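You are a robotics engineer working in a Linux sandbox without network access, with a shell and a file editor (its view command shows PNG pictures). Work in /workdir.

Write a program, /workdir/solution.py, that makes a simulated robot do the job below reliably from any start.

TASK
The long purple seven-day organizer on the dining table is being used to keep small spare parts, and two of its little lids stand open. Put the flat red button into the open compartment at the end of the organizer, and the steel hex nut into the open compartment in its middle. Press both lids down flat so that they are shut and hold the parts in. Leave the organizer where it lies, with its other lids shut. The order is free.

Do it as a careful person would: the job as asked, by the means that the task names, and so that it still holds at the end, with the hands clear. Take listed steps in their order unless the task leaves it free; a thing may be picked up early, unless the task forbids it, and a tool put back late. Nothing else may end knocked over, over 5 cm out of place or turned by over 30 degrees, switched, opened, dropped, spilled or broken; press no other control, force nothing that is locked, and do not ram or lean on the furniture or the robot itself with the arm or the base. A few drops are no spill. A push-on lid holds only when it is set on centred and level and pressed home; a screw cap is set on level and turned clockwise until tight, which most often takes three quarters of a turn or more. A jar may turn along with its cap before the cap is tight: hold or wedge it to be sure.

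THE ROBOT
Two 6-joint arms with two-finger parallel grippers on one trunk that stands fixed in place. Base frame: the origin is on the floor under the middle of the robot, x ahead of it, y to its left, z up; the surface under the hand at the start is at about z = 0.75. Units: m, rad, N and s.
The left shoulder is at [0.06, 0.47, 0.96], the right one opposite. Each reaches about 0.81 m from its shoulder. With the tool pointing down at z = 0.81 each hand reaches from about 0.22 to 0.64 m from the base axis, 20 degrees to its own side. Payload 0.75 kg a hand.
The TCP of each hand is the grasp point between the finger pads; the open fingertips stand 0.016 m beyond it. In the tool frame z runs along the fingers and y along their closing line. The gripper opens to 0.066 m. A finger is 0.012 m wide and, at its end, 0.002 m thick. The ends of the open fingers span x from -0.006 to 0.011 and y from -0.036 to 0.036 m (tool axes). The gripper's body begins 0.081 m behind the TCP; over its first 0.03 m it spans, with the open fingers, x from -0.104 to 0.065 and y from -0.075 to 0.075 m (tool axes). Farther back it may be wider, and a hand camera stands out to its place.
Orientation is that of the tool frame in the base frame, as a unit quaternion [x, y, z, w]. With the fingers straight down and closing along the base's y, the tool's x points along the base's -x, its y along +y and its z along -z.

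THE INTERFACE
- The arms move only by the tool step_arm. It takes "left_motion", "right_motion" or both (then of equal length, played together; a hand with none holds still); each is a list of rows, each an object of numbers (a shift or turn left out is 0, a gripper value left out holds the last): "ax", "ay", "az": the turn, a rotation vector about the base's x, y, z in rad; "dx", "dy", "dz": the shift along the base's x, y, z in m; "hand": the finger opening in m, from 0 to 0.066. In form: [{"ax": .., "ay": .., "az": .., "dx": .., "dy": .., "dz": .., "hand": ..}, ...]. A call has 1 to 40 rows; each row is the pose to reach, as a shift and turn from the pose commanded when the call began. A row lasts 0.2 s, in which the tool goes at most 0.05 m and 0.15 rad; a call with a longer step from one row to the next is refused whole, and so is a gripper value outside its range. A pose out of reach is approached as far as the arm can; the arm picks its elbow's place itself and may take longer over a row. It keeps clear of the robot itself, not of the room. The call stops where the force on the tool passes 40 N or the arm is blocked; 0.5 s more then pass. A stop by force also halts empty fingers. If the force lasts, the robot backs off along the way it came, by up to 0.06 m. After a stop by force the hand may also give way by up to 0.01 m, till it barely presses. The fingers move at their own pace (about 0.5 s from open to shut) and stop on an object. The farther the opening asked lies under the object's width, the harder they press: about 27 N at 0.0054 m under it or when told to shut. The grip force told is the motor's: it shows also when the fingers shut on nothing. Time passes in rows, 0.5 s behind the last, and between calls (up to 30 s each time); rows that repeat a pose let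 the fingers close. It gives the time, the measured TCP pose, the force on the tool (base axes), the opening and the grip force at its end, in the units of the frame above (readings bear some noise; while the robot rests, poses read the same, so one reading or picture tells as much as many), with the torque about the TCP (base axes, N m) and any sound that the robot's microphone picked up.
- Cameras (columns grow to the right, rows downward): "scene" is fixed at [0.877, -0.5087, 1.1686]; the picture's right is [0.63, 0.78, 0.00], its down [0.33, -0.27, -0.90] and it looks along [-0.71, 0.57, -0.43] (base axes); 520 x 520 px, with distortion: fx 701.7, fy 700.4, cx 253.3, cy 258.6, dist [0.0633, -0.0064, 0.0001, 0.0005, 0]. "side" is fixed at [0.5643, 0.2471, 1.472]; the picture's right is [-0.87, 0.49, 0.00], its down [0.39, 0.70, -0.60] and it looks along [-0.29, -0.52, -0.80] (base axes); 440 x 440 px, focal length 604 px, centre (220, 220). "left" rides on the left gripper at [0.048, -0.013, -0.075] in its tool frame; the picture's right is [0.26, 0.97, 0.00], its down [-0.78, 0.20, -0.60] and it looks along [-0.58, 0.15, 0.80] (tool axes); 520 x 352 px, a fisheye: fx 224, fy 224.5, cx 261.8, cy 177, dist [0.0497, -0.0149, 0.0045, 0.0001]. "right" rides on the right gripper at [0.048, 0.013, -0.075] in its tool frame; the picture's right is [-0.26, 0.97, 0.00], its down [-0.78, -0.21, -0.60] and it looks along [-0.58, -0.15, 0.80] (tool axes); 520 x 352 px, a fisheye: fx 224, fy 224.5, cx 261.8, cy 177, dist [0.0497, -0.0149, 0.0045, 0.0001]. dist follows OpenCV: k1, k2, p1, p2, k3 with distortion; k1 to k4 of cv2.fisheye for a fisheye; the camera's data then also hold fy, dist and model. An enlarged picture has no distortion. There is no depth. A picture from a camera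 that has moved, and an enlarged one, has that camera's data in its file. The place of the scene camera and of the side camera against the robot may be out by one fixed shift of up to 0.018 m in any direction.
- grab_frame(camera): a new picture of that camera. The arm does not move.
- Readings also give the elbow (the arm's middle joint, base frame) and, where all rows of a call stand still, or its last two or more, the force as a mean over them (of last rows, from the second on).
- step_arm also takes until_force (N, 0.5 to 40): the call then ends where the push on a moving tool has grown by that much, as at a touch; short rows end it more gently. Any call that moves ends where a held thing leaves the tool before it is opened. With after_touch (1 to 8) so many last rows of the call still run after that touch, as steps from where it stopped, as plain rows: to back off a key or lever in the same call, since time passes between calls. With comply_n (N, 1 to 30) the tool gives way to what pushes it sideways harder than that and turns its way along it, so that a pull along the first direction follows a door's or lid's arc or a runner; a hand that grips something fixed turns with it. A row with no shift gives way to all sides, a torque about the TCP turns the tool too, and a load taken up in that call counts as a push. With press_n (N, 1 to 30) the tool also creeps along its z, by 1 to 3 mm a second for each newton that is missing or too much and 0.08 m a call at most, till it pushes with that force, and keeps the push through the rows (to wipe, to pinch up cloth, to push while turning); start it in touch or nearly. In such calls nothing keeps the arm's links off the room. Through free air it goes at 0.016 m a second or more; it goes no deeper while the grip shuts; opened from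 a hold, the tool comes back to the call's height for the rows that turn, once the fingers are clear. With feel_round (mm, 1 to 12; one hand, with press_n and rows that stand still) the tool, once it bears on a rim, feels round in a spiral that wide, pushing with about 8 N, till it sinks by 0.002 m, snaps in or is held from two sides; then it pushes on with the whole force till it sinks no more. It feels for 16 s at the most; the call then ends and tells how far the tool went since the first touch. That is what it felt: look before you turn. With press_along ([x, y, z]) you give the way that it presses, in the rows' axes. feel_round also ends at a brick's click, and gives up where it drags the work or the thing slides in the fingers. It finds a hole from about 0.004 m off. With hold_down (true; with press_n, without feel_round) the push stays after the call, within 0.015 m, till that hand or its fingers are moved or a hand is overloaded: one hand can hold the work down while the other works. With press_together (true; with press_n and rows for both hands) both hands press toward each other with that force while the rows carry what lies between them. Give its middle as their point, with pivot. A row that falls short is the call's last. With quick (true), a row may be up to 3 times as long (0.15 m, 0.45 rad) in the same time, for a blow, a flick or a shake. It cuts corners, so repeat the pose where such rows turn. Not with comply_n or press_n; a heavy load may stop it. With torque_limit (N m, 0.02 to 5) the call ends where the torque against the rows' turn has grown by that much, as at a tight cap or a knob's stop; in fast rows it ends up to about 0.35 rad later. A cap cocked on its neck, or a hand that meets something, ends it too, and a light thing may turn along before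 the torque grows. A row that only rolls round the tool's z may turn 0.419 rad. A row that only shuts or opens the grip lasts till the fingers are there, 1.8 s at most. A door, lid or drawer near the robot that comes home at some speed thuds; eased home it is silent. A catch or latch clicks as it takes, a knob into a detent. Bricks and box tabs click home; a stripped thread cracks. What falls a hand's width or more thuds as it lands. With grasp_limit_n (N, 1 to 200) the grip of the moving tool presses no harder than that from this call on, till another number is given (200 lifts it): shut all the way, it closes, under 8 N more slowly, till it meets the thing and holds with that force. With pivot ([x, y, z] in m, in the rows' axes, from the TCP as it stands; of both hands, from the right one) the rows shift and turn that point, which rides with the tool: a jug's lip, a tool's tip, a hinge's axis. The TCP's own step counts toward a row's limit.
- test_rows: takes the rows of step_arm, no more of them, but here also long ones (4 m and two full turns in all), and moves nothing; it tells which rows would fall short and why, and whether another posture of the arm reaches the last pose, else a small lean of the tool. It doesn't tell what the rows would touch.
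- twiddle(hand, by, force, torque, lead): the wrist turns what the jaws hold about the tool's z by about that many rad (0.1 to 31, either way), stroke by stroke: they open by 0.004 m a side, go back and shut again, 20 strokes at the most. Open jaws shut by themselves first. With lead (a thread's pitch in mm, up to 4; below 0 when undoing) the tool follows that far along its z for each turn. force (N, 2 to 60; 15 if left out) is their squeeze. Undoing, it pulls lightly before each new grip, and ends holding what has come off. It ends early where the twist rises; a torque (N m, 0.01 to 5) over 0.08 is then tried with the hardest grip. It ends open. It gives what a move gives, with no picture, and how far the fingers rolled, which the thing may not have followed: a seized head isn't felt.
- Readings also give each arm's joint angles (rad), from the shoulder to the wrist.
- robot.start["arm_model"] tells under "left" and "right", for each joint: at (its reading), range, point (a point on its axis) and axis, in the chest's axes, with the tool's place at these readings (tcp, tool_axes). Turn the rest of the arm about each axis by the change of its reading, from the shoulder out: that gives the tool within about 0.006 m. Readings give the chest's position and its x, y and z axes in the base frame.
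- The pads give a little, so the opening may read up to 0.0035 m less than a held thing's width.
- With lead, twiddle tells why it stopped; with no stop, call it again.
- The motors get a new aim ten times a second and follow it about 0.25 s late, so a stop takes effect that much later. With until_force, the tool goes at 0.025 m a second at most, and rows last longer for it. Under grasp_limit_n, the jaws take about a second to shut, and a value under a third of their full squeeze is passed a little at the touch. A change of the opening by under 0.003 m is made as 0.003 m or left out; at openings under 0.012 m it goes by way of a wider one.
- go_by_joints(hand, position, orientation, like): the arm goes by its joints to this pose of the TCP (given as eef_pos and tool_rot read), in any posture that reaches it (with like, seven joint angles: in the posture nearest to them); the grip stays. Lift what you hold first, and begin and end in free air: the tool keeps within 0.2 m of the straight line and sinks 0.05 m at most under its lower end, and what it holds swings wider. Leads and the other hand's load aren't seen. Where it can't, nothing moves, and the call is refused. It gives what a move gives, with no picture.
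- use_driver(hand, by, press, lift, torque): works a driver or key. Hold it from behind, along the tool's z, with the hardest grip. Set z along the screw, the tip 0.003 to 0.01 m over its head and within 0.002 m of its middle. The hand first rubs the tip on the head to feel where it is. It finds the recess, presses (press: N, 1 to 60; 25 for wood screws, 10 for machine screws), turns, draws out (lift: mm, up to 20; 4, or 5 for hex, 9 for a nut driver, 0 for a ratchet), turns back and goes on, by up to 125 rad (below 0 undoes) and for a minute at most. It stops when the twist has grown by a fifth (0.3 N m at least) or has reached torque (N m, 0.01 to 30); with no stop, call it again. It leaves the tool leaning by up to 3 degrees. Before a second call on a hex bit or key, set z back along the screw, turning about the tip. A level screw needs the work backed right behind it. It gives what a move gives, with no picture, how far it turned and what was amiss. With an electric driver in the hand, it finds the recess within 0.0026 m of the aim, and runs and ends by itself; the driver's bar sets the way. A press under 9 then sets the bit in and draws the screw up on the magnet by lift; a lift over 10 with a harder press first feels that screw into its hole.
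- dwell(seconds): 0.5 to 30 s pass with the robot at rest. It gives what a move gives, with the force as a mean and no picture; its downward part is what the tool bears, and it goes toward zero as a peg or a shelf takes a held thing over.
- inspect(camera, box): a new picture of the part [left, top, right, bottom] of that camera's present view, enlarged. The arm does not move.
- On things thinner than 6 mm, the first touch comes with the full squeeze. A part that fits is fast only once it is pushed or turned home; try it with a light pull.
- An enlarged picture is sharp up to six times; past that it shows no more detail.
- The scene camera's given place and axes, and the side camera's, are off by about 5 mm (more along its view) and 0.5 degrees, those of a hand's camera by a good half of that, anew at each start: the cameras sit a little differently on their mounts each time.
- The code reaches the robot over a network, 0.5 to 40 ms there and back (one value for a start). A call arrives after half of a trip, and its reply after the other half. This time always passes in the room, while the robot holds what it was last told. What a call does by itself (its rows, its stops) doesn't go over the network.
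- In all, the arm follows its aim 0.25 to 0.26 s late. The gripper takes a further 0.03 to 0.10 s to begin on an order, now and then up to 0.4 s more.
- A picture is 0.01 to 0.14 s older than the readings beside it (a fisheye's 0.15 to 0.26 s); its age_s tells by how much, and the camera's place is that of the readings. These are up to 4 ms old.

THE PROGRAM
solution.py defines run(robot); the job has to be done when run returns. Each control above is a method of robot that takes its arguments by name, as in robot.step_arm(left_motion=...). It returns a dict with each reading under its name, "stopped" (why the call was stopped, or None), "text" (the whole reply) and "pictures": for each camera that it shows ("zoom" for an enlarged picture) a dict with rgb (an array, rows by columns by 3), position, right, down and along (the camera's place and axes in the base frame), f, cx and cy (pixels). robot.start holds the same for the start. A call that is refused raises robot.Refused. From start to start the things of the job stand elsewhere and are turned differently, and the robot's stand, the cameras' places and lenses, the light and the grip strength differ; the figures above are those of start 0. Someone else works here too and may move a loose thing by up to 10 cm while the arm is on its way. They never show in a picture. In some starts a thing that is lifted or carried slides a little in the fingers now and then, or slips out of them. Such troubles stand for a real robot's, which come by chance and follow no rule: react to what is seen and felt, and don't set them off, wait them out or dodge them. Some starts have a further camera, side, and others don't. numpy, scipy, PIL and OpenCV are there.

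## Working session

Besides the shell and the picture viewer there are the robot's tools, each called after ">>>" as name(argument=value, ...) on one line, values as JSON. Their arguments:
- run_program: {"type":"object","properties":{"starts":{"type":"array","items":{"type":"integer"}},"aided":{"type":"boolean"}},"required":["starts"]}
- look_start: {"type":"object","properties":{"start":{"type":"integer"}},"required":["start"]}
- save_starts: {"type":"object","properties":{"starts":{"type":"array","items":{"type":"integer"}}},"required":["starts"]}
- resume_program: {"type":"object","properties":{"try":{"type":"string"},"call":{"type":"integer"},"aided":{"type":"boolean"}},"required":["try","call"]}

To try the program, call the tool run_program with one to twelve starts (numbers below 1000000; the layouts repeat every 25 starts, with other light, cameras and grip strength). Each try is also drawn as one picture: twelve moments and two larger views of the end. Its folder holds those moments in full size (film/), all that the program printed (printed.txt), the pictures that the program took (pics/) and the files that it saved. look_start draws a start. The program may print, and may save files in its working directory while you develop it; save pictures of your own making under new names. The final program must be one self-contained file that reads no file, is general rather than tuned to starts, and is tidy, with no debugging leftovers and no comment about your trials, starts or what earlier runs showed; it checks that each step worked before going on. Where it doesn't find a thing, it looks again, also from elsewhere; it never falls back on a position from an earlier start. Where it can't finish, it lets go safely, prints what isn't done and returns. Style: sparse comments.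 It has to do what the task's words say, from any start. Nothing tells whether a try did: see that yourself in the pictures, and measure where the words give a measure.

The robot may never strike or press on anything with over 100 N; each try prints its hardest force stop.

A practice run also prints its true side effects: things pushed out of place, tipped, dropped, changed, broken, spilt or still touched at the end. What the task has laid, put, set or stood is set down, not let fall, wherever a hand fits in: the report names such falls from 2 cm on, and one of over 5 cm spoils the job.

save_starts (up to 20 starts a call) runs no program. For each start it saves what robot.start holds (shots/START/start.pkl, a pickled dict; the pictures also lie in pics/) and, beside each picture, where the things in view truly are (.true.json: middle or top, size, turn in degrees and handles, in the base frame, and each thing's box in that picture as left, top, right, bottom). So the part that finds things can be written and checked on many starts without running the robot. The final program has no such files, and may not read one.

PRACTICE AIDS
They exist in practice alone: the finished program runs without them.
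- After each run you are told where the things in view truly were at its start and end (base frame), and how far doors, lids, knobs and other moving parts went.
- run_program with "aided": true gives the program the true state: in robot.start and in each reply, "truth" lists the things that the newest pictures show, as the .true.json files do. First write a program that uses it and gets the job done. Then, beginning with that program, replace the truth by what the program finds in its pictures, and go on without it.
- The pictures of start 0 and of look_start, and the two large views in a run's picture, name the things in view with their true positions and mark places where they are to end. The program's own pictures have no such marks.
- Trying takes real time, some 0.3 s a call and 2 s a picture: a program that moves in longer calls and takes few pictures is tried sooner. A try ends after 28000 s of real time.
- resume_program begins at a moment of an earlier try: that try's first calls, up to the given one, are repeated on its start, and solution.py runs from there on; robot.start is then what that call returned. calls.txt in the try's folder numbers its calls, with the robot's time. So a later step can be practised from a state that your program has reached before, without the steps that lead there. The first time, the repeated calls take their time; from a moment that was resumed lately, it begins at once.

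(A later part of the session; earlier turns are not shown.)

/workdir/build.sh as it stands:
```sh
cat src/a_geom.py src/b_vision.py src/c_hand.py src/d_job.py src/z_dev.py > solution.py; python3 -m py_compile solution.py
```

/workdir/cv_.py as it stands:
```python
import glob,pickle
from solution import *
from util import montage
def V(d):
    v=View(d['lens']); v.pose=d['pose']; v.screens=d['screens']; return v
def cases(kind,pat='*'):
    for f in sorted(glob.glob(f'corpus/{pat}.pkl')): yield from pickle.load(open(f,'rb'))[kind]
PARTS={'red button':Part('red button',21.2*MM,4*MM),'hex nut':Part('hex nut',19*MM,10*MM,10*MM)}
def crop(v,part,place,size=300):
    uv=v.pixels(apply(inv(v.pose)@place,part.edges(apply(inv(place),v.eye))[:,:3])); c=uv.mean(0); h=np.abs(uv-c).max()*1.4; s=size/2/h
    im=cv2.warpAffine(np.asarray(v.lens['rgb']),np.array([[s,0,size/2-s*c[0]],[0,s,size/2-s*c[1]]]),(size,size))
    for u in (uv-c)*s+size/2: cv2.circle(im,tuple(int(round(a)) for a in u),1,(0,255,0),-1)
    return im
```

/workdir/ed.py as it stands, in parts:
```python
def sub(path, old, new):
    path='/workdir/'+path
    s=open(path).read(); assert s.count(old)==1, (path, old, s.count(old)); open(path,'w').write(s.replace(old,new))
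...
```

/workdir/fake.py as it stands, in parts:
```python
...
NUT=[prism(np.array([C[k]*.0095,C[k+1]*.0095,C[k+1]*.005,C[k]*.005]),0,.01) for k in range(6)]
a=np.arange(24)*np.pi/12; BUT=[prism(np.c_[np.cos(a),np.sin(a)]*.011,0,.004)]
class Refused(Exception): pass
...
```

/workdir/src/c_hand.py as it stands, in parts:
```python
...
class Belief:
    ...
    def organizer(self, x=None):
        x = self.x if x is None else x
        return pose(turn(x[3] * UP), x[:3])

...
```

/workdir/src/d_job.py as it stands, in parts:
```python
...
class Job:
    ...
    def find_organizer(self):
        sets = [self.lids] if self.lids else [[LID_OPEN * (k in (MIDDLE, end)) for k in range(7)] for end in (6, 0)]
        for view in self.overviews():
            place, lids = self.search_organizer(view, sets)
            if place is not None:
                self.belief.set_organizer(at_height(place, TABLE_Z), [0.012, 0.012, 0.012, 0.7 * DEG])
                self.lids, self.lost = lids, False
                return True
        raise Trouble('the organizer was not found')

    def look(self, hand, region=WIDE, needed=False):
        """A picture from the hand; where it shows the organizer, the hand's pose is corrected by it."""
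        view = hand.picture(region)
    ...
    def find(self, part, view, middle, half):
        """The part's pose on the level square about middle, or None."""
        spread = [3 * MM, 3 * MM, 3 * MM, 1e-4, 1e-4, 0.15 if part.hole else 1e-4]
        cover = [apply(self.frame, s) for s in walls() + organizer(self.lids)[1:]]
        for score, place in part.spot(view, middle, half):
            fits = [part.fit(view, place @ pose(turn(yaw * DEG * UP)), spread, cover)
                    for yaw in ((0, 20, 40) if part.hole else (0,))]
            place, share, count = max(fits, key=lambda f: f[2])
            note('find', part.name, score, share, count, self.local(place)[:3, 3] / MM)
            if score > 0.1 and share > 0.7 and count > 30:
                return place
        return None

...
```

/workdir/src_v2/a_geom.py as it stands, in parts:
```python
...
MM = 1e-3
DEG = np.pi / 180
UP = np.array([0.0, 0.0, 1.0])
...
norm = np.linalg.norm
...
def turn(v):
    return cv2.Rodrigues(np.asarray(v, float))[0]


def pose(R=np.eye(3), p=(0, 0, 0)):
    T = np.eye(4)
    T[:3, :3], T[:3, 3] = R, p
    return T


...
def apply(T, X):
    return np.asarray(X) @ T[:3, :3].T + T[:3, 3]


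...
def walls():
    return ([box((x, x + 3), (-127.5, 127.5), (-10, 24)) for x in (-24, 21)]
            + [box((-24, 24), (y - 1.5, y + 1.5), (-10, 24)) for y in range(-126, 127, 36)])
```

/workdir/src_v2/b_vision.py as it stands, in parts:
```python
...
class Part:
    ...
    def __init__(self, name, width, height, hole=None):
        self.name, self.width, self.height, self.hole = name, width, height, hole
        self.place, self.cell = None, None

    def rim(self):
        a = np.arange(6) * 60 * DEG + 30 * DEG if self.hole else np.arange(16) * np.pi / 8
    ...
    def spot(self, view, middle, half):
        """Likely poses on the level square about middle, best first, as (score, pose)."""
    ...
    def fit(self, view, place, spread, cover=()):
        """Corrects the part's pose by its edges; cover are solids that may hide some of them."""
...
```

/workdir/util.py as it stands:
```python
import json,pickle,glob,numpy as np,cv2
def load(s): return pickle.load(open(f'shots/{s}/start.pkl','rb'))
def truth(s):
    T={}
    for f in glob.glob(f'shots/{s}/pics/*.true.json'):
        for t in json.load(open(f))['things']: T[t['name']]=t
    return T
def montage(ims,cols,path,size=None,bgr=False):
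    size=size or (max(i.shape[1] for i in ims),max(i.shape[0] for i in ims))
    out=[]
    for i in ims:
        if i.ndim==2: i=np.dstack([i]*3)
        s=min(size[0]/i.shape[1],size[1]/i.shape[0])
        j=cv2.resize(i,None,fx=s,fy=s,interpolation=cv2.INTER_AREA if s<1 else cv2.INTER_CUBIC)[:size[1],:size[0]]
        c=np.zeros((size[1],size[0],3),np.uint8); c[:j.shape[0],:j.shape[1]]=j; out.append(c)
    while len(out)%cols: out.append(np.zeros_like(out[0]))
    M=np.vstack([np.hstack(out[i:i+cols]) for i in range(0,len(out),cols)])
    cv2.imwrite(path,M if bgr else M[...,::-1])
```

```bash
cd /workdir; grep -E "find|look" /tmp/notes_2_none.txt | head -20 | cut -c1-200; cat t2.py; cat corpus.py
```

```text
[5] look right share 0.883 573 jump [-1.8 -0.3 -0.3] [-0. -0.2 -0.2] tip [-61.8 66.9 169.8]
[6] find red button 0.644 0.556 25 [-114.5 156.2 1.1]
[8] look right share 0.973 541 jump [0.6 -0.2 0. ] [0.1 0.1 0.1] tip [-129.3 67.1 170.4]
[9] find red button 0.826 0.453 29 [-115.4 156.1 1.3]
[11] look right share 0.87 609 jump [-0.2 -0.1 -0.1] [-0. -0. -0.] tip [-40.2 67.1 169.9]
[15] look left share 1.0 49 jump [-0. -0.1 0.1] [-0.1 -0. -0.1] tip [-130. 207.1 170.1]
[16] find red button 0.826 0.422 27 [-115.7 157.6 1.3]
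[18] look left share 0.911 468 jump [-0.5 -0.2 -0.7] [-0.1 -0.3 -0.2] tip [-40.5 207. 169.2]
[21] look right share 0.931 375 jump [0.5 -0.1 -0.3] [0. 0.1 0.1] tip [-129.4 -73. 169.7]
[23] look right share 0.873 582 jump [-1.3 -0.1 0.3] [-0. -0.2 -0. ] tip [-41.3 -72.9 170.2]
[25] look right share 0.983 583 jump [0.2 0. -0.1] [-0.1 -0.1 -0.1] tip [40.2 67.2 169.9]
[27] look right share 0.975 552 jump [-0.2 -0.1 0. ] [0. 0.1 0.1] tip [39.9 -32.9 170.2]
[30] look left share 0.993 304 jump [0.1 -0. 0.5] [-0. 0.2 0. ] tip [40.1 167.2 170.5]
[33] look right share 0.979 659 jump [1. -0.2 0.5] [0.1 0.1 0.1] tip [-189. 67. 170.5]
[37] look right share 0.881 577 jump [-1.2 0.3 -0.3] [-0.1 -0.3 -0.1] tip [-61.2 67.5 169.7]
[38] find red button 0.596 0.545 24 [-114.6 156.3 1. ]
[40] look right share 0.971 540 jump [0.5 -0.3 0.1] [0.1 0.1 0.1] tip [-129.5 66.9 170.2]
[41] find red button 0.826 0.469 30 [-115.4 156.1 1.3]
[43] look right share 0.87 610 jump [-0.4 -0. -0. ] [-0. -0.1 -0. ] tip [-40.5 67.3 170. ]
[46] look left share 1.0 47 jump [-0. 0.1 0.2] [0.1 -0. 0. ] tip [-130. 207.3 170.2]
from cv_ import *
import sys
rows=[]
for c in cases('find',sys.argv[1] if len(sys.argv)>1 else '*'):
    v=V(c['view']);p=PARTS[c['part']]; cover=[apply(c['frame'],s) for s in walls()+organizer(c['lids'])[1:]]
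    for s,pl in p.spot(v,c['middle'],c['half'])[:1]:
        f=max([p.fit(v,pl@pose(turn(y*DEG*UP)),[3*MM]*3+[1e-4,1e-4,.15 if p.hole else 1e-4],cover) for y in((0,20,40) if p.hole else (0,))],key=lambda f:f[2])
        rows.append((c['part'][0],s,f[1],f[2],c['tag'],c['result'] is not None,None if c['result'] is None else (f[0]-c['result'])[:3,3]/MM))
for k in 'rh':
    R=[r for r in rows if r[0]==k]
    print(k,'accepted before',sum(r[5] for r in R),'share pct',np.percentile([r[2] for r in R if r[5]],[0,10,50]).round(2).tolist(),'dz',np.percentile([r[6][2] for r in R if r[5]],[0,10,50,90,100]))
    print('  others',' '.join(f'{r[4][4:]}(s{r[1]:.2f} {r[2]:.2f} {r[3]})' for r in R if (not r[5] and (r[2]>0.45 or r[1]>0.3)) or (r[5] and r[2]<0.8)))
# replays logged tries with their own solution.py and saves the inputs of the fits
import sys,glob,pickle,importlib.util,os,numpy as np,io,contextlib
def vdump(v): return dict(lens=v.lens,pose=v.pose.copy(),screens=list(v.screens))
def replay(d):
    spec=importlib.util.spec_from_file_location('m',d+'/solution.py'); m=importlib.util.module_from_spec(spec); spec.loader.exec_module(m)
    st,C=pickle.load(open(d+'/log.pkl','rb')); it=iter(C); out=dict(find=[],look=[],hold=[])
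    class R:
        start=st; Refused=KeyError; replay=True
        def __getattr__(s,n):
            def call(**k):
                e=next(it); assert e[0]==n,(e[0],n); return e[2]
            return call
    f0=m.Job.find
    def find(s,part,view,middle,half):
        r=f0(s,part,view,middle,half); out['find'].append(dict(tag=f'{d[5:]}:{len(m.CALLS)}',part=part.name,view=vdump(view),middle=middle,half=half,frame=s.frame,lids=list(s.lids),result=r)); return r
    m.Job.find=find
    o0=m.fit_organizer
    def fo(view,frame,mount,lids,spread,*a):
        r=o0(view,frame,mount,lids,spread,*a); tag=f'{d[5:]}:{len(m.CALLS)}'
        if not out['look'] or out['look'][-1]['tag']!=tag: out['look'].append(dict(tag=tag,view=vdump(view),frame=frame,mount=mount,lids=list(lids),spread=spread,result=r))
        return r
    m.fit_organizer=fo
    with contextlib.redirect_stdout(io.StringIO()): m.run(R())
    if any('CRASH' in n for n in m.NOTES): print(d,'diverged',m.NOTES[-1][-200:])
    pickle.dump(out,open(f'corpus/{d[5:]}.pkl','wb'))
os.makedirs('corpus',exist_ok=True)
if __name__=='__main__':
    for p in sys.argv[1:]:
        for d in sorted(glob.glob(f'runs/{p}*')):
            if not os.path.exists(f'corpus/{d[5:]}.pkl'): replay(d)
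```

```bash
cd /workdir; export OMP_NUM_THREADS=1 OPENBLAS_NUM_THREADS=1; cat > t4.py <<'EOF'
from cv_ import *
import sys
rows=[]
for c in cases('find',sys.argv[1] if len(sys.argv)>1 else '*'):
    v=V(c['view']);p=PARTS[c['part']]; cover=[apply(c['frame'],s) for s in walls()+organizer(c['lids'])[1:]]
    for i,(s,pl) in enumerate(p.spot(v,c['middle'],c['half'])):
        f=max([p.fit(v,pl@pose(turn(y*DEG*UP)),[3*MM]*3+[1e-4,1e-4,.15 if p.hole else 1e-4],cover) for y in((0,20,40) if p.hole else (0,))],key=lambda f:f[2])
        good=c['result'] is not None and norm((f[0]-c['result'])[:2,3])<.004
        rows.append((c['part'][0],s,f[1],f[2],c['tag'],good))
for k in 'rh':
    R=[r for r in rows if r[0]==k]; G=np.array([r[1:4] for r in R if r[5]])
    print(k,'true n',len(G),np.percentile(G,[0,5,50],axis=0).round(2).tolist())
    print('  others',' '.join(f'{r[4][4:]}(s{r[1]:.2f} {r[2]:.2f} {r[3]})' for r in R if not r[5] and (r[2]>0.4 or r[1]>0.25)))
EOF
python3 t4.py
```

```text
r true n 41 [[0.16, 0.78, 43.0], [0.25, 0.88, 46.0], [0.56, 0.97, 62.0]]
  others start4:6(s0.54 0.83 53) start4:11(s0.58 0.95 61) start4:16(s0.54 0.86 55)
h true n 39 [[0.47, 1.0, 69.0], [0.61, 1.0, 69.9], [0.79, 1.0, 72.0]]
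  others start14:63(s0.26 0.00 0) start14:66(s0.29 0.32 23) start14:108(s0.29 0.32 23) start4:122(s1.02 1.00 67) start4:124(s0.87 1.00 72) start4:127(s1.06 1.00 72) start4:130(s1.10 0.42 30) start4:135(s1.17 1.00 72) start4:138(s1.17 0.40 29) start4:143(s1.00 1.00 72) start4:146(s1.05 0.39 28) start4:147(s0.30 0.33 24) start4:159(s0.88 1.00 65) start4:162(s0.80 0.44 32) start4:175(s1.28 1.00 72) start4:178(s1.18 0.40 29) start4:183(s0.83 1.00 72) start4:184(s0.29 0.00 0) start4:186(s0.84 0.36 26) start4:202(s0.26 0.24 17) start4:204(s0.04 0.41 25) start4:207(s1.03 1.00 66) start4:210(s0.96 0.42 30)
```

```bash
cd /workdir && cat > /tmp/e3.py <<'EOF'
import sys; sys.path.insert(0,'/workdir')
from ed import *
H='src/c_hand.py'; D='src/d_job.py'; V='src/b_vision.py'
sub(D,"            if score > 0.1 and share > 0.7 and count > 30:\n","            if (score > 0.1 and share > 0.7 and count > 30) or (part.missed and score > 0.4 and count > 24):\n")
sub(D,"                    return True\n        return False\n\n    # -- moving","                    return True\n        part.missed = True\n        return False\n\n    # -- moving")
sub(V,"        self.place, self.cell = None, None\n","        self.place, self.cell = None, None\n        self.missed = False  # once a whole search has missed it, a weaker match will do\n")
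EOF
python3 /tmp/e3.py && sh build.sh; export OMP_NUM_THREADS=1 OPENBLAS_NUM_THREADS=1; (timeout 500 python3 fake.py 2 none > /tmp/f_none.txt 2>&1 & sed 's/\*\.011,0,\.004/*.0106,0.0005,.0035/' fake.py > fake2.py; timeout 500 python3 fake2.py 2 slip > /tmp/f_slip.txt 2>&1 & wait); mv fake2.py fake.py; tail -n 12 /tmp/f_none.txt /tmp/f_slip.txt | cut -c1-500
```

```text
==> /tmp/f_none.txt <==
Trouble: the red button was not found
2 none END {'nut': array([1.6, 0. , 2. ]), 'button': array([  2.8, 113.3,   2. ])} [0, 0] {3, 6} 80 33s ['button falls 11 to [  2.8 113.3]', 'nut falls 7 to [1.6 0. ]']

==> /tmp/f_slip.txt <==
Trouble: the right arm was stopped: the held thing left the tool
Trouble: the right arm was stopped: the held thing left the tool
Trouble: the right arm was stopped: the held thing left the tool
2 slip END {'nut': array([ 1.2, -5.3,  2. ]), 'button': array([  2.9, 109. ,   2. ])} [0, 0] {3, 6} 84 35s ['button falls 25 to [-115.  157.]', 'event slip call 19', 'button falls 11 to [  2.9 109. ]', 'nut falls 37 to [-34.6   0. ]', 'event slip call 96', 'nut falls 43 to [ 1.2 -5.3]', 'event slip call 129']
```

>>> run_program(starts=[5,6,7,8,9,10,11,12])

```text
start 5: the program ran to its end; ended at 139 s after 123 calls; force stops 0; side effects: none; picture: runs/009_start5/film.png
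truly, at the start (base frame, m): lost button middle [0.427, 0.075, 0.752], turned -83.0 degrees; sunday cell of the evening pill organizer top [0.46, 0.005, 0.752], turned -90.0 degrees; hex nut middle [0.399, -0.164, 0.755], turned 44.0 degrees; wednesday cell of the evening pill organizer top [0.46, -0.103, 0.752], turned -90.0 degrees; sunday lid of the evening pill organizer middle [0.495, 0.005, 0.802], turned to 110.0 degrees (shut 0.0, open 110.0); wednesday lid of the evening pill organizer middle [0.495, -0.103, 0.802], turned to 110.0 degrees (shut 0.0, open 110.0); saturday lid of the evening pill organizer middle [0.455, -0.211, 0.776], turned to -0.0 degrees (shut 0.0, open 110.0); friday lid of the evening pill organizer middle [0.455, -0.175, 0.776], turned to -0.0 degrees (shut 0.0, open 110.0); thursday lid of the evening pill organizer middle [0.455, -0.139, 0.776], turned to -0.0 degrees (shut 0.0, open 110.0); fork middle [0.45, -0.383, 0.752], turned 0.0 degrees; evening pill organizer middle [0.46, -0.103, 0.762], turned -90.0 degrees; tuesday lid of the evening pill organizer middle [0.455, -0.067, 0.776], turned to -0.0 degrees (shut 0.0, open 110.0); monday lid of the evening pill organizer middle [0.455, -0.031, 0.776], turned to -0.0 degrees (shut 0.0, open 110.0); apple middle [0.653, -0.172, 0.788], turned -91.0 degrees; apple middle [0.71, -0.24, 0.782], turned -78.0 degrees; fruit bowl middle [0.7, -0.2, 0.788], turned -90.0 degrees
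truly, at the end (base frame, m): lost button middle [0.46, 0.004, 0.755], turned -119.0 degrees; sunday cell of the evening pill organizer top [0.456, 0.006, 0.752], turned -90.0 degrees; hex nut middle [0.457, -0.104, 0.758], turned 118.0 degrees; wednesday cell of the evening pill organizer top [0.456, -0.102, 0.752], turned -90.0 degrees; sunday lid of the evening pill organizer middle [0.451, 0.006, 0.776], turned to -0.0 degrees (shut 0.0, open 110.0); wednesday lid of the evening pill organizer middle [0.451, -0.102, 0.776], turned to -0.0 degrees (shut 0.0, open 110.0); saturday lid of the evening pill organizer middle [0.452, -0.21, 0.776], turned to -0.0 degrees (shut 0.0, open 110.0); fork middle [0.45, -0.383, 0.752], turned 0.0 degrees; friday lid of the evening pill organizer middle [0.452, -0.174, 0.776], turned to -0.0 degrees (shut 0.0, open 110.0); thursday lid of the evening pill organizer middle [0.452, -0.138, 0.776], turned to -0.0 degrees (shut 0.0, open 110.0); evening pill organizer middle [0.456, -0.102, 0.762], turned -90.0 degrees; tuesday lid of the evening pill organizer middle [0.451, -0.066, 0.776], turned to -0.0 degrees (shut 0.0, open 110.0); bunch of keys middle [0.57, 0.2, 0.753], turned -90.0 degrees; monday lid of the evening pill organizer middle [0.451, -0.03, 0.776], turned to -0.0 degrees (shut 0.0, open 110.0); dinner plate middle [0.51, -0.583, 0.763], turned -90.0 degrees; apple middle [0.653, -0.172, 0.788], turned -91.0 degrees
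truly, parts that move: sunday lid of the evening pill organizer turns from 0 (shut) to 110 (open) degrees: 110 at the start, -0 to 110 on the way, -0 at the end; wednesday lid of the evening pill organizer turns from 0 (shut) to 110 (open) degrees: 110 at the start, -0 to 110 on the way, -0 at the end; saturday lid of the evening pill organizer turns from 0 (shut) to 110 (open) degrees: -0 at the start, -0 to -0 on the way, -0 at the end; friday lid of the evening pill organizer turns from 0 (shut) to 110 (open) degrees: -0 at the start, -0 to -0 on the way, -0 at the end; thursday lid of the evening pill organizer turns from 0 (shut) to 110 (open) degrees: -0 at the start, -0 to -0 on the way, -0 at the end; tuesday lid of the evening pill organizer turns from 0 (shut) to 110 (open) degrees: -0 at the start, -0 to -0 on the way, -0 at the end; monday lid of the evening pill organizer turns from 0 (shut) to 110 (open) degrees: -0 at the start, -0 to -0 on the way, -0 at the end

start 6: the program ran to its end; ended at 180 s after 172 calls; force stops 0; side effects: none; picture: runs/009_start6/film.png
truly, at the start (base frame, m): lost button middle [0.394, 0.046, 0.752], turned 154.0 degrees; sunday cell of the evening pill organizer top [0.51, 0.035, 0.752], turned -90.0 degrees; hex nut middle [0.395, -0.198, 0.755], turned 146.0 degrees; wednesday cell of the evening pill organizer top [0.51, -0.073, 0.752], turned -90.0 degrees; sunday lid of the evening pill organizer middle [0.545, 0.035, 0.802], turned to 110.0 degrees (shut 0.0, open 110.0); wednesday lid of the evening pill organizer middle [0.545, -0.073, 0.802], turned to 110.0 degrees (shut 0.0, open 110.0); thursday lid of the evening pill organizer middle [0.505, -0.109, 0.776], turned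 to -0.0 degrees (shut 0.0, open 110.0); friday lid of the evening pill organizer middle [0.505, -0.145, 0.776], turned to -0.0 degrees (shut 0.0, open 110.0); monday lid of the evening pill organizer middle [0.505, -0.001, 0.776], turned to -0.0 degrees (shut 0.0, open 110.0); saturday lid of the evening pill organizer middle [0.505, -0.181, 0.776], turned to -0.0 degrees (shut 0.0, open 110.0); tuesday lid of the evening pill organizer middle [0.505, -0.037, 0.776], turned to -0.0 degrees (shut 0.0, open 110.0); evening pill organizer middle [0.51, -0.073, 0.762], turned -90.0 degrees; fork middle [0.5, -0.353, 0.752], turned 0.0 degrees; bunch of keys middle [0.62, 0.3, 0.753], turned -90.0 degrees; apple middle [0.703, -0.072, 0.788], turned -91.0 degrees
truly, at the end (base frame, m): lost button middle [0.516, 0.034, 0.755], turned 114.0 degrees; sunday cell of the evening pill organizer top [0.513, 0.037, 0.752], turned -92.0 degrees; hex nut middle [0.512, -0.069, 0.758], turned -179.0 degrees; wednesday cell of the evening pill organizer top [0.51, -0.071, 0.752], turned -92.0 degrees; sunday lid of the evening pill organizer middle [0.508, 0.037, 0.776], turned to -0.0 degrees (shut 0.0, open 110.0); wednesday lid of the evening pill organizer middle [0.505, -0.071, 0.776], turned to -0.0 degrees (shut 0.0, open 110.0); fork middle [0.5, -0.353, 0.752], turned 0.0 degrees; saturday lid of the evening pill organizer middle [0.502, -0.179, 0.776], turned to -0.0 degrees (shut 0.0, open 110.0); friday lid of the evening pill organizer middle [0.503, -0.143, 0.776], turned to -0.0 degrees (shut 0.0, open 110.0); thursday lid of the evening pill organizer middle [0.504, -0.107, 0.776], turned to -0.0 degrees (shut 0.0, open 110.0); bunch of keys middle [0.62, 0.3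, 0.753], turned -90.0 degrees; evening pill organizer middle [0.51, -0.071, 0.762], turned -92.0 degrees; sausage middle [0.561, -0.551, 0.767]; dinner plate middle [0.56, -0.553, 0.763], turned -90.0 degrees; tuesday lid of the evening pill organizer middle [0.506, -0.035, 0.776], turned to -0.0 degrees (shut 0.0, open 110.0); monday lid of the evening pill organizer middle [0.507, 0.001, 0.776], turned to -0.0 degrees (shut 0.0, open 110.0)
truly, parts that move: sunday lid of the evening pill organizer turns from 0 (shut) to 110 (open) degrees: 110 at the start, -0 to 110 on the way, -0 at the end; wednesday lid of the evening pill organizer turns from 0 (shut) to 110 (open) degrees: 110 at the start, -0 to 110 on the way, -0 at the end; thursday lid of the evening pill organizer turns from 0 (shut) to 110 (open) degrees: -0 at the start, -0 to -0 on the way, -0 at the end; friday lid of the evening pill organizer turns from 0 (shut) to 110 (open) degrees: -0 at the start, -0 to -0 on the way, -0 at the end; monday lid of the evening pill organizer turns from 0 (shut) to 110 (open) degrees: -0 at the start, -0 to -0 on the way, -0 at the end; saturday lid of the evening pill organizer turns from 0 (shut) to 110 (open) degrees: -0 at the start, -0 to -0 on the way, -0 at the end; tuesday lid of the evening pill organizer turns from 0 (shut) to 110 (open) degrees: -0 at the start, -0 to -0 on the way, -0 at the end

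start 7: the program ran to its end; ended at 224 s after 202 calls; force stops 0; side effects: none; picture: runs/009_start7/film.png
truly, at the start (base frame, m): lost button middle [0.49, 0.097, 0.752], turned -64.0 degrees; sunday cell of the evening pill organizer top [0.56, 0.153, 0.752], turned -90.0 degrees; hex nut middle [0.479, -0.152, 0.755], turned 165.0 degrees; wednesday cell of the evening pill organizer top [0.56, 0.045, 0.752], turned -90.0 degrees; sunday lid of the evening pill organizer middle [0.595, 0.153, 0.802], turned to 110.0 degrees (shut 0.0, open 110.0); wednesday lid of the evening pill organizer middle [0.595, 0.045, 0.802], turned to 110.0 degrees (shut 0.0, open 110.0); saturday lid of the evening pill organizer middle [0.555, -0.063, 0.776], turned to -0.0 degrees (shut 0.0, open 110.0); friday lid of the evening pill organizer middle [0.555, -0.027, 0.776], turned to -0.0 degrees (shut 0.0, open 110.0); monday lid of the evening pill organizer middle [0.555, 0.117, 0.776], turned to -0.0 degrees (shut 0.0, open 110.0); thursday lid of the evening pill organizer middle [0.555, 0.009, 0.776], turned to -0.0 degrees (shut 0.0, open 110.0); tuesday lid of the evening pill organizer middle [0.555, 0.081, 0.776], turned to -0.0 degrees (shut 0.0, open 110.0); fork middle [0.55, -0.235, 0.752], turned 0.0 degrees; evening pill organizer middle [0.56, 0.045, 0.762], turned -90.0 degrees
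truly, at the end (base frame, m): lost button middle [0.559, 0.152, 0.755], turned -115.0 degrees; sunday cell of the evening pill organizer top [0.556, 0.153, 0.752], turned -90.0 degrees; hex nut middle [0.563, 0.042, 0.758], turned 119.0 degrees; wednesday cell of the evening pill organizer top [0.556, 0.045, 0.752], turned -90.0 degrees; sunday lid of the evening pill organizer middle [0.551, 0.153, 0.776], turned to -0.0 degrees (shut 0.0, open 110.0); wednesday lid of the evening pill organizer middle [0.551, 0.045, 0.776], turned to -0.0 degrees (shut 0.0, open 110.0); fork middle [0.55, -0.235, 0.752], turned 0.0 degrees; monday lid of the evening pill organizer middle [0.551, 0.117, 0.776], turned to -0.0 degrees (shut 0.0, open 110.0); sausage middle [0.611, -0.434, 0.767]; dinner plate middle [0.61, -0.435, 0.763], turned -90.0 degrees; tuesday lid of the evening pill organizer middle [0.551, 0.081, 0.776], turned to -0.0 degrees (shut 0.0, open 110.0); saturday lid of the evening pill organizer middle [0.551, -0.063, 0.776], turned to -0.0 degrees (shut 0.0, open 110.0); evening pill organizer middle [0.556, 0.045, 0.762], turned -90.0 degrees; bunch of keys middle [0.67, 0.35, 0.753], turned -90.0 degrees; thursday lid of the evening pill organizer middle [0.551, 0.009, 0.776], turned to -0.0 degrees (shut 0.0, open 110.0)
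truly, parts that move: sunday lid of the evening pill organizer turns from 0 (shut) to 110 (open) degrees: 110 at the start, -0 to 110 on the way, -0 at the end; wednesday lid of the evening pill organizer turns from 0 (shut) to 110 (open) degrees: 110 at the start, -0 to 110 on the way, -0 at the end; saturday lid of the evening pill organizer turns from 0 (shut) to 110 (open) degrees: -0 at the start, -0 to -0 on the way, -0 at the end; friday lid of the evening pill organizer turns from 0 (shut) to 110 (open) degrees: -0 at the start, -0 to -0 on the way, -0 at the end; monday lid of the evening pill organizer turns from 0 (shut) to 110 (open) degrees: -0 at the start, -0 to -0 on the way, -0 at the end; thursday lid of the evening pill organizer turns from 0 (shut) to 110 (open) degrees: -0 at the start, -0 to -0 on the way, -0 at the end; tuesday lid of the evening pill organizer turns from 0 (shut) to 110 (open) degrees: -0 at the start, -0 to -0 on the way, -0 at the end
Trouble: the organizer was not seen where it was expected
Trouble: the hex nut is not where it was seen

start 8: the program ran to its end; ended at 133 s after 119 calls; force stops 0; side effects: none; picture: runs/009_start8/film.png
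truly, at the start (base frame, m): lost button middle [0.375, 0.108, 0.752], turned -150.0 degrees; sunday cell of the evening pill organizer top [0.46, 0.014, 0.752], turned -90.0 degrees; hex nut middle [0.403, -0.172, 0.755], turned 117.0 degrees; wednesday cell of the evening pill organizer top [0.46, -0.094, 0.752], turned -90.0 degrees; sunday lid of the evening pill organizer middle [0.495, 0.014, 0.802], turned to 110.0 degrees (shut 0.0, open 110.0); wednesday lid of the evening pill organizer middle [0.495, -0.094, 0.802], turned to 110.0 degrees (shut 0.0, open 110.0); monday lid of the evening pill organizer middle [0.455, -0.022, 0.776], turned to -0.0 degrees (shut 0.0, open 110.0); saturday lid of the evening pill organizer middle [0.455, -0.202, 0.776], turned to -0.0 degrees (shut 0.0, open 110.0); friday lid of the evening pill organizer middle [0.455, -0.166, 0.776], turned to -0.0 degrees (shut 0.0, open 110.0); tuesday lid of the evening pill organizer middle [0.455, -0.058, 0.776], turned to -0.0 degrees (shut 0.0, open 110.0); thursday lid of the evening pill organizer middle [0.455, -0.13, 0.776], turned to -0.0 degrees (shut 0.0, open 110.0); evening pill organizer middle [0.46, -0.094, 0.762], turned -90.0 degrees; fork middle [0.45, -0.374, 0.752], turned 0.0 degrees; bunch of keys middle [0.57, 0.3, 0.753], turned -90.0 degrees; apple middle [0.653, -0.072, 0.788], turned -91.0 degrees; apple middle [0.71, -0.14, 0.782], turned -78.0 degrees
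truly, at the end (base frame, m): lost button middle [0.463, 0.012, 0.755], turned 172.0 degrees; sunday cell of the evening pill organizer top [0.46, 0.013, 0.752], turned -90.0 degrees; hex nut middle [0.462, -0.096, 0.758], turned -180.0 degrees; wednesday cell of the evening pill organizer top [0.46, -0.095, 0.752], turned -90.0 degrees; sunday lid of the evening pill organizer middle [0.455, 0.013, 0.776], turned to -0.0 degrees (shut 0.0, open 110.0); wednesday lid of the evening pill organizer middle [0.455, -0.095, 0.776], turned to -0.0 degrees (shut 0.0, open 110.0); fork middle [0.45, -0.374, 0.752], turned 0.0 degrees; saturday lid of the evening pill organizer middle [0.455, -0.203, 0.776], turned to -0.0 degrees (shut 0.0, open 110.0); friday lid of the evening pill organizer middle [0.455, -0.167, 0.776], turned to -0.0 degrees (shut 0.0, open 110.0); thursday lid of the evening pill organizer middle [0.455, -0.131, 0.776], turned to -0.0 degrees (shut 0.0, open 110.0); bunch of keys middle [0.57, 0.3, 0.753], turned -90.0 degrees; evening pill organizer middle [0.46, -0.095, 0.762], turned -90.0 degrees; tuesday lid of the evening pill organizer middle [0.455, -0.059, 0.776], turned to -0.0 degrees (shut 0.0, open 110.0); sausage middle [0.511, -0.572, 0.767]; dinner plate middle [0.51, -0.574, 0.763], turned -90.0 degrees; monday lid of the evening pill organizer middle [0.455, -0.023, 0.776], turned to -0.0 degrees (shut 0.0, open 110.0)
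truly, parts that move: sunday lid of the evening pill organizer turns from 0 (shut) to 110 (open) degrees: 110 at the start, -0 to 110 on the way, -0 at the end; wednesday lid of the evening pill organizer turns from 0 (shut) to 110 (open) degrees: 110 at the start, -0 to 110 on the way, -0 at the end; monday lid of the evening pill organizer turns from 0 (shut) to 110 (open) degrees: -0 at the start, -0 to -0 on the way, -0 at the end; saturday lid of the evening pill organizer turns from 0 (shut) to 110 (open) degrees: -0 at the start, -0 to -0 on the way, -0 at the end; friday lid of the evening pill organizer turns from 0 (shut) to 110 (open) degrees: -0 at the start, -0 to -0 on the way, -0 at the end; tuesday lid of the evening pill organizer turns from 0 (shut) to 110 (open) degrees: -0 at the start, -0 to -0 on the way, -0 at the end; thursday lid of the evening pill organizer turns from 0 (shut) to 110 (open) degrees: -0 at the start, -0 to -0 on the way, -0 at the end

start 9: the program ran to its end; ended at 136 s after 129 calls; force stops 0; side effects: none; picture: runs/009_start9/film.png
truly, at the start (base frame, m): lost button middle [0.407, -0.043, 0.752], turned -170.0 degrees; sunday cell of the evening pill organizer top [0.51, -0.016, 0.752], turned -90.0 degrees; hex nut middle [0.412, -0.287, 0.755], turned 68.0 degrees; wednesday cell of the evening pill organizer top [0.51, -0.124, 0.752], turned -90.0 degrees; sunday lid of the evening pill organizer middle [0.545, -0.016, 0.802], turned to 110.0 degrees (shut 0.0, open 110.0); wednesday lid of the evening pill organizer middle [0.545, -0.124, 0.802], turned to 110.0 degrees (shut 0.0, open 110.0); saturday lid of the evening pill organizer middle [0.505, -0.232, 0.776], turned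 to -0.0 degrees (shut 0.0, open 110.0); friday lid of the evening pill organizer middle [0.505, -0.196, 0.776], turned to -0.0 degrees (shut 0.0, open 110.0); thursday lid of the evening pill organizer middle [0.505, -0.16, 0.776], turned to -0.0 degrees (shut 0.0, open 110.0); fork middle [0.5, -0.404, 0.752], turned 0.0 degrees; evening pill organizer middle [0.51, -0.124, 0.762], turned -90.0 degrees; tuesday lid of the evening pill organizer middle [0.505, -0.088, 0.776], turned to -0.0 degrees (shut 0.0, open 110.0); monday lid of the evening pill organizer middle [0.505, -0.052, 0.776], turned to -0.0 degrees (shut 0.0, open 110.0)
truly, at the end (base frame, m): lost button middle [0.512, -0.016, 0.755], turned -134.0 degrees; sunday cell of the evening pill organizer top [0.508, -0.017, 0.752], turned -90.0 degrees; hex nut middle [0.509, -0.125, 0.758], turned 121.0 degrees; wednesday cell of the evening pill organizer top [0.508, -0.125, 0.752], turned -90.0 degrees; sunday lid of the evening pill organizer middle [0.503, -0.017, 0.776], turned to -0.0 degrees (shut 0.0, open 110.0); wednesday lid of the evening pill organizer middle [0.503, -0.125, 0.776], turned to -0.0 degrees (shut 0.0, open 110.0); saturday lid of the evening pill organizer middle [0.503, -0.233, 0.776], turned to -0.0 degrees (shut 0.0, open 110.0); friday lid of the evening pill organizer middle [0.503, -0.197, 0.776], turned to -0.0 degrees (shut 0.0, open 110.0); fork middle [0.5, -0.404, 0.752], turned 0.0 degrees; thursday lid of the evening pill organizer middle [0.503, -0.161, 0.776], turned to -0.0 degrees (shut 0.0, open 110.0); evening pill organizer middle [0.508, -0.125, 0.762], turned -90.0 degrees; tuesday lid of the evening pill organizer middle [0.503, -0.089, 0.776],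 turned to -0.0 degrees (shut 0.0, open 110.0); monday lid of the evening pill organizer middle [0.503, -0.053, 0.776], turned to -0.0 degrees (shut 0.0, open 110.0); bunch of keys middle [0.62, 0.25, 0.753], turned -90.0 degrees; dinner plate middle [0.56, -0.604, 0.763], turned -90.0 degrees
truly, parts that move: sunday lid of the evening pill organizer turns from 0 (shut) to 110 (open) degrees: 110 at the start, -0 to 110 on the way, -0 at the end; wednesday lid of the evening pill organizer turns from 0 (shut) to 110 (open) degrees: 110 at the start, -0 to 110 on the way, -0 at the end; saturday lid of the evening pill organizer turns from 0 (shut) to 110 (open) degrees: -0 at the start, -0 to -0 on the way, -0 at the end; friday lid of the evening pill organizer turns from 0 (shut) to 110 (open) degrees: -0 at the start, -0 to -0 on the way, -0 at the end; thursday lid of the evening pill organizer turns from 0 (shut) to 110 (open) degrees: -0 at the start, -0 to -0 on the way, -0 at the end; tuesday lid of the evening pill organizer turns from 0 (shut) to 110 (open) degrees: -0 at the start, -0 to -0 on the way, -0 at the end; monday lid of the evening pill organizer turns from 0 (shut) to 110 (open) degrees: -0 at the start, -0 to -0 on the way, -0 at the end
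Trouble: the red button is not where it was seen

start 10: the program ran to its end; ended at 140 s after 121 calls; force stops 0; side effects: none; picture: runs/009_start10/film.png
truly, at the start (base frame, m): lost button middle [0.433, 0.041, 0.752], turned -112.0 degrees; sunday cell of the evening pill organizer top [0.51, 0.018, 0.752], turned -90.0 degrees; hex nut middle [0.484, -0.249, 0.755], turned -69.0 degrees; wednesday cell of the evening pill organizer top [0.51, -0.09, 0.752], turned -90.0 degrees; sunday lid of the evening pill organizer middle [0.545, 0.018, 0.802], turned to 110.0 degrees (shut 0.0, open 110.0); wednesday lid of the evening pill organizer middle [0.545, -0.09, 0.802], turned to 110.0 degrees (shut 0.0, open 110.0); saturday lid of the evening pill organizer middle [0.505, -0.198, 0.776], turned to -0.0 degrees (shut 0.0, open 110.0); friday lid of the evening pill organizer middle [0.505, -0.162, 0.776], turned to -0.0 degrees (shut 0.0, open 110.0); thursday lid of the evening pill organizer middle [0.505, -0.126, 0.776], turned to -0.0 degrees (shut 0.0, open 110.0); monday lid of the evening pill organizer middle [0.505, -0.018, 0.776], turned to -0.0 degrees (shut 0.0, open 110.0); evening pill organizer middle [0.51, -0.09, 0.762], turned -90.0 degrees; tuesday lid of the evening pill organizer middle [0.505, -0.054, 0.776], turned to -0.0 degrees (shut 0.0, open 110.0); fork middle [0.5, -0.37, 0.752], turned 0.0 degrees; bunch of keys middle [0.67, 0.25, 0.753], turned -90.0 degrees; apple middle [0.753, -0.122, 0.788], turned -91.0 degrees; dinner plate middle [0.56, -0.57, 0.763], turned -90.0 degrees
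truly, at the end (base frame, m): lost button middle [0.514, 0.015, 0.755], turned -113.0 degrees; sunday cell of the evening pill organizer top [0.512, 0.019, 0.752], turned -90.0 degrees; hex nut middle [0.517, -0.087, 0.758], turned -68.0 degrees; wednesday cell of the evening pill organizer top [0.511, -0.089, 0.752], turned -90.0 degrees; sunday lid of the evening pill organizer middle [0.507, 0.019, 0.776], turned to -0.0 degrees (shut 0.0, open 110.0); wednesday lid of the evening pill organizer middle [0.506, -0.089, 0.776], turned to -0.0 degrees (shut 0.0, open 110.0); fork middle [0.5, -0.37, 0.752], turned 0.0 degrees; saturday lid of the evening pill organizer middle [0.505, -0.197, 0.776], turned to -0.0 degrees (shut 0.0, open 110.0); friday lid of the evening pill organizer middle [0.506, -0.161, 0.776], turned to -0.0 degrees (shut 0.0, open 110.0); thursday lid of the evening pill organizer middle [0.506, -0.125, 0.776], turned to -0.0 degrees (shut 0.0, open 110.0); evening pill organizer middle [0.511, -0.089, 0.762], turned -90.0 degrees; tuesday lid of the evening pill organizer middle [0.506, -0.053, 0.776], turned to -0.0 degrees (shut 0.0, open 110.0); dinner plate middle [0.56, -0.57, 0.763], turned -90.0 degrees; monday lid of the evening pill organizer middle [0.507, -0.017, 0.776], turned to -0.0 degrees (shut 0.0, open 110.0); bunch of keys middle [0.67, 0.25, 0.753], turned -90.0 degrees
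truly, parts that move: sunday lid of the evening pill organizer turns from 0 (shut) to 110 (open) degrees: 110 at the start, -0 to 110 on the way, -0 at the end; wednesday lid of the evening pill organizer turns from 0 (shut) to 110 (open) degrees: 110 at the start, -0 to 110 on the way, -0 at the end; saturday lid of the evening pill organizer turns from 0 (shut) to 110 (open) degrees: -0 at the start, -0 to -0 on the way, -0 at the end; friday lid of the evening pill organizer turns from 0 (shut) to 110 (open) degrees: -0 at the start, -0 to -0 on the way, -0 at the end; thursday lid of the evening pill organizer turns from 0 (shut) to 110 (open) degrees: -0 at the start, -0 to -0 on the way, -0 at the end; monday lid of the evening pill organizer turns from 0 (shut) to 110 (open) degrees: -0 at the start, -0 to -0 on the way, -0 at the end; tuesday lid of the evening pill organizer turns from 0 (shut) to 110 (open) degrees: -0 at the start, -0 to -0 on the way, -0 at the end

start 11: the program ran to its end; ended at 144 s after 127 calls; force stops 0; side effects: none; picture: runs/009_start11/film.png
truly, at the start (base frame, m): lost button middle [0.435, -0.015, 0.752], turned -177.0 degrees; sunday cell of the evening pill organizer top [0.499, 0.018, 0.752], turned -90.0 degrees; hex nut middle [0.44, -0.266, 0.755], turned 107.0 degrees; sunday lid of the evening pill organizer middle [0.534, 0.018, 0.802], turned to 110.0 degrees (shut 0.0, open 110.0); wednesday lid of the evening pill organizer middle [0.534, -0.09, 0.802], turned to 110.0 degrees (shut 0.0, open 110.0); monday lid of the evening pill organizer middle [0.494, -0.018, 0.776], turned to -0.0 degrees (shut 0.0, open 110.0); tuesday lid of the evening pill organizer middle [0.494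, -0.054, 0.776], turned to -0.0 degrees (shut 0.0, open 110.0); saturday lid of the evening pill organizer middle [0.494, -0.198, 0.776], turned to -0.0 degrees (shut 0.0, open 110.0); friday lid of the evening pill organizer middle [0.494, -0.162, 0.776], turned to -0.0 degrees (shut 0.0, open 110.0); thursday lid of the evening pill organizer middle [0.494, -0.126, 0.776], turned to -0.0 degrees (shut 0.0, open 110.0); evening pill organizer middle [0.499, -0.09, 0.762], turned -90.0 degrees; fork middle [0.489, -0.37, 0.752], turned 0.0 degrees; bunch of keys middle [0.67, 0.25, 0.753], turned -90.0 degrees
truly, at the end (base frame, m): lost button middle [0.502, 0.015, 0.755], turned 124.0 degrees; sunday cell of the evening pill organizer top [0.498, 0.019, 0.752], turned -90.0 degrees; hex nut middle [0.498, -0.088, 0.758], turned 179.0 degrees; wednesday cell of the evening pill organizer top [0.497, -0.089, 0.752], turned -90.0 degrees; sunday lid of the evening pill organizer middle [0.493, 0.019, 0.776], turned to -0.0 degrees (shut 0.0, open 110.0); wednesday lid of the evening pill organizer middle [0.492, -0.089, 0.776], turned to -0.0 degrees (shut 0.0, open 110.0); fork middle [0.489, -0.37, 0.752], turned 0.0 degrees; saturday lid of the evening pill organizer middle [0.492, -0.197, 0.776], turned to -0.0 degrees (shut 0.0, open 110.0); friday lid of the evening pill organizer middle [0.492, -0.161, 0.776], turned to -0.0 degrees (shut 0.0, open 110.0); thursday lid of the evening pill organizer middle [0.492, -0.125, 0.776], turned to -0.0 degrees (shut 0.0, open 110.0); evening pill organizer middle [0.497, -0.089, 0.762], turned -90.0 degrees; tuesday lid of the evening pill organizer middle [0.492, -0.053, 0.776], turned to -0.0 degrees (shut 0.0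, open 110.0); dinner plate middle [0.549, -0.57, 0.763], turned -90.0 degrees; monday lid of the evening pill organizer middle [0.492, -0.017, 0.776], turned to -0.0 degrees (shut 0.0, open 110.0); bunch of keys middle [0.67, 0.25, 0.753], turned -90.0 degrees
truly, parts that move: sunday lid of the evening pill organizer turns from 0 (shut) to 110 (open) degrees: 110 at the start, -0 to 110 on the way, -0 at the end; wednesday lid of the evening pill organizer turns from 0 (shut) to 110 (open) degrees: 110 at the start, -0 to 110 on the way, -0 at the end; monday lid of the evening pill organizer turns from 0 (shut) to 110 (open) degrees: -0 at the start, -0 to -0 on the way, -0 at the end; tuesday lid of the evening pill organizer turns from 0 (shut) to 110 (open) degrees: -0 at the start, -0 to -0 on the way, -0 at the end; saturday lid of the evening pill organizer turns from 0 (shut) to 110 (open) degrees: -0 at the start, -0 to -0 on the way, -0 at the end; friday lid of the evening pill organizer turns from 0 (shut) to 110 (open) degrees: -0 at the start, -0 to -0 on the way, -0 at the end; thursday lid of the evening pill organizer turns from 0 (shut) to 110 (open) degrees: -0 at the start, -0 to -0 on the way, -0 at the end
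Trouble: the hex nut is not where it was seen

start 12: the program ran to its end; ended at 116 s after 111 calls; force stops 0; side effects: none; picture: runs/009_start12/film.png
truly, at the start (base frame, m): lost button middle [0.355, 0.012, 0.752], turned 122.0 degrees; sunday cell of the evening pill organizer top [0.46, -0.029, 0.752], turned -90.0 degrees; hex nut middle [0.405, -0.275, 0.755], turned -114.0 degrees; wednesday cell of the evening pill organizer top [0.46, -0.137, 0.752], turned -90.0 degrees; sunday lid of the evening pill organizer middle [0.495, -0.029, 0.802], turned to 110.0 degrees (shut 0.0, open 110.0); wednesday lid of the evening pill organizer middle [0.495, -0.137, 0.802], turned to 110.0 degrees (shut 0.0, open 110.0); monday lid of the evening pill organizer middle [0.455, -0.065, 0.776], turned to -0.0 degrees (shut 0.0, open 110.0); friday lid of the evening pill organizer middle [0.455, -0.209, 0.776], turned to -0.0 degrees (shut 0.0, open 110.0); saturday lid of the evening pill organizer middle [0.455, -0.245, 0.776], turned to -0.0 degrees (shut 0.0, open 110.0); thursday lid of the evening pill organizer middle [0.455, -0.173, 0.776], turned to -0.0 degrees (shut 0.0, open 110.0); tuesday lid of the evening pill organizer middle [0.455, -0.101, 0.776], turned to -0.0 degrees (shut 0.0, open 110.0); evening pill organizer middle [0.46, -0.137, 0.762], turned -90.0 degrees; bunch of keys middle [0.57, 0.25, 0.753], turned -90.0 degrees; fork middle [0.45, -0.417, 0.752], turned 0.0 degrees; apple middle [0.653, -0.122, 0.788], turned -91.0 degrees
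truly, at the end (base frame, m): lost button middle [0.46, -0.029, 0.755], turned 152.0 degrees; sunday cell of the evening pill organizer top [0.458, -0.029, 0.752], turned -90.0 degrees; hex nut middle [0.459, -0.138, 0.758], turned -60.0 degrees; wednesday cell of the evening pill organizer top [0.458, -0.137, 0.752], turned -90.0 degrees; sunday lid of the evening pill organizer middle [0.453, -0.029, 0.776], turned to -0.0 degrees (shut 0.0, open 110.0); wednesday lid of the evening pill organizer middle [0.453, -0.137, 0.776], turned to -0.0 degrees (shut 0.0, open 110.0); saturday lid of the evening pill organizer middle [0.453, -0.245, 0.776], turned to -0.0 degrees (shut 0.0, open 110.0); friday lid of the evening pill organizer middle [0.453, -0.209, 0.776], turned to -0.0 degrees (shut 0.0, open 110.0); fork middle [0.45, -0.417, 0.752], turned 0.0 degrees; thursday lid of the evening pill organizer middle [0.453, -0.173, 0.776], turned to -0.0 degrees (shut 0.0, open 110.0); evening pill organizer middle [0.458, -0.137, 0.762], turned -90.0 degrees; tuesday lid of the evening pill organizer middle [0.453, -0.101, 0.776], turned to -0.0 degrees (shut 0.0, open 110.0); bunch of keys middle [0.57, 0.25, 0.753], turned -90.0 degrees; monday lid of the evening pill organizer middle [0.453, -0.065, 0.776], turned to -0.0 degrees (shut 0.0, open 110.0); dinner plate middle [0.51, -0.617, 0.763], turned -90.0 degrees
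truly, parts that move: sunday lid of the evening pill organizer turns from 0 (shut) to 110 (open) degrees: 110 at the start, -0 to 110 on the way, -0 at the end; wednesday lid of the evening pill organizer turns from 0 (shut) to 110 (open) degrees: 110 at the start, -0 to 110 on the way, -0 at the end; monday lid of the evening pill organizer turns from 0 (shut) to 110 (open) degrees: -0 at the start, -0 to -0 on the way, -0 at the end; friday lid of the evening pill organizer turns from 0 (shut) to 110 (open) degrees: -0 at the start, -0 to -0 on the way, -0 at the end; saturday lid of the evening pill organizer turns from 0 (shut) to 110 (open) degrees: -0 at the start, -0 to -0 on the way, -0 at the end; thursday lid of the evening pill organizer turns from 0 (shut) to 110 (open) degrees: -0 at the start, -0 to -0 on the way, -0 at the end; tuesday lid of the evening pill organizer turns from 0 (shut) to 110 (open) degrees: -0 at the start, -0 to -0 on the way, -0 at the end
```

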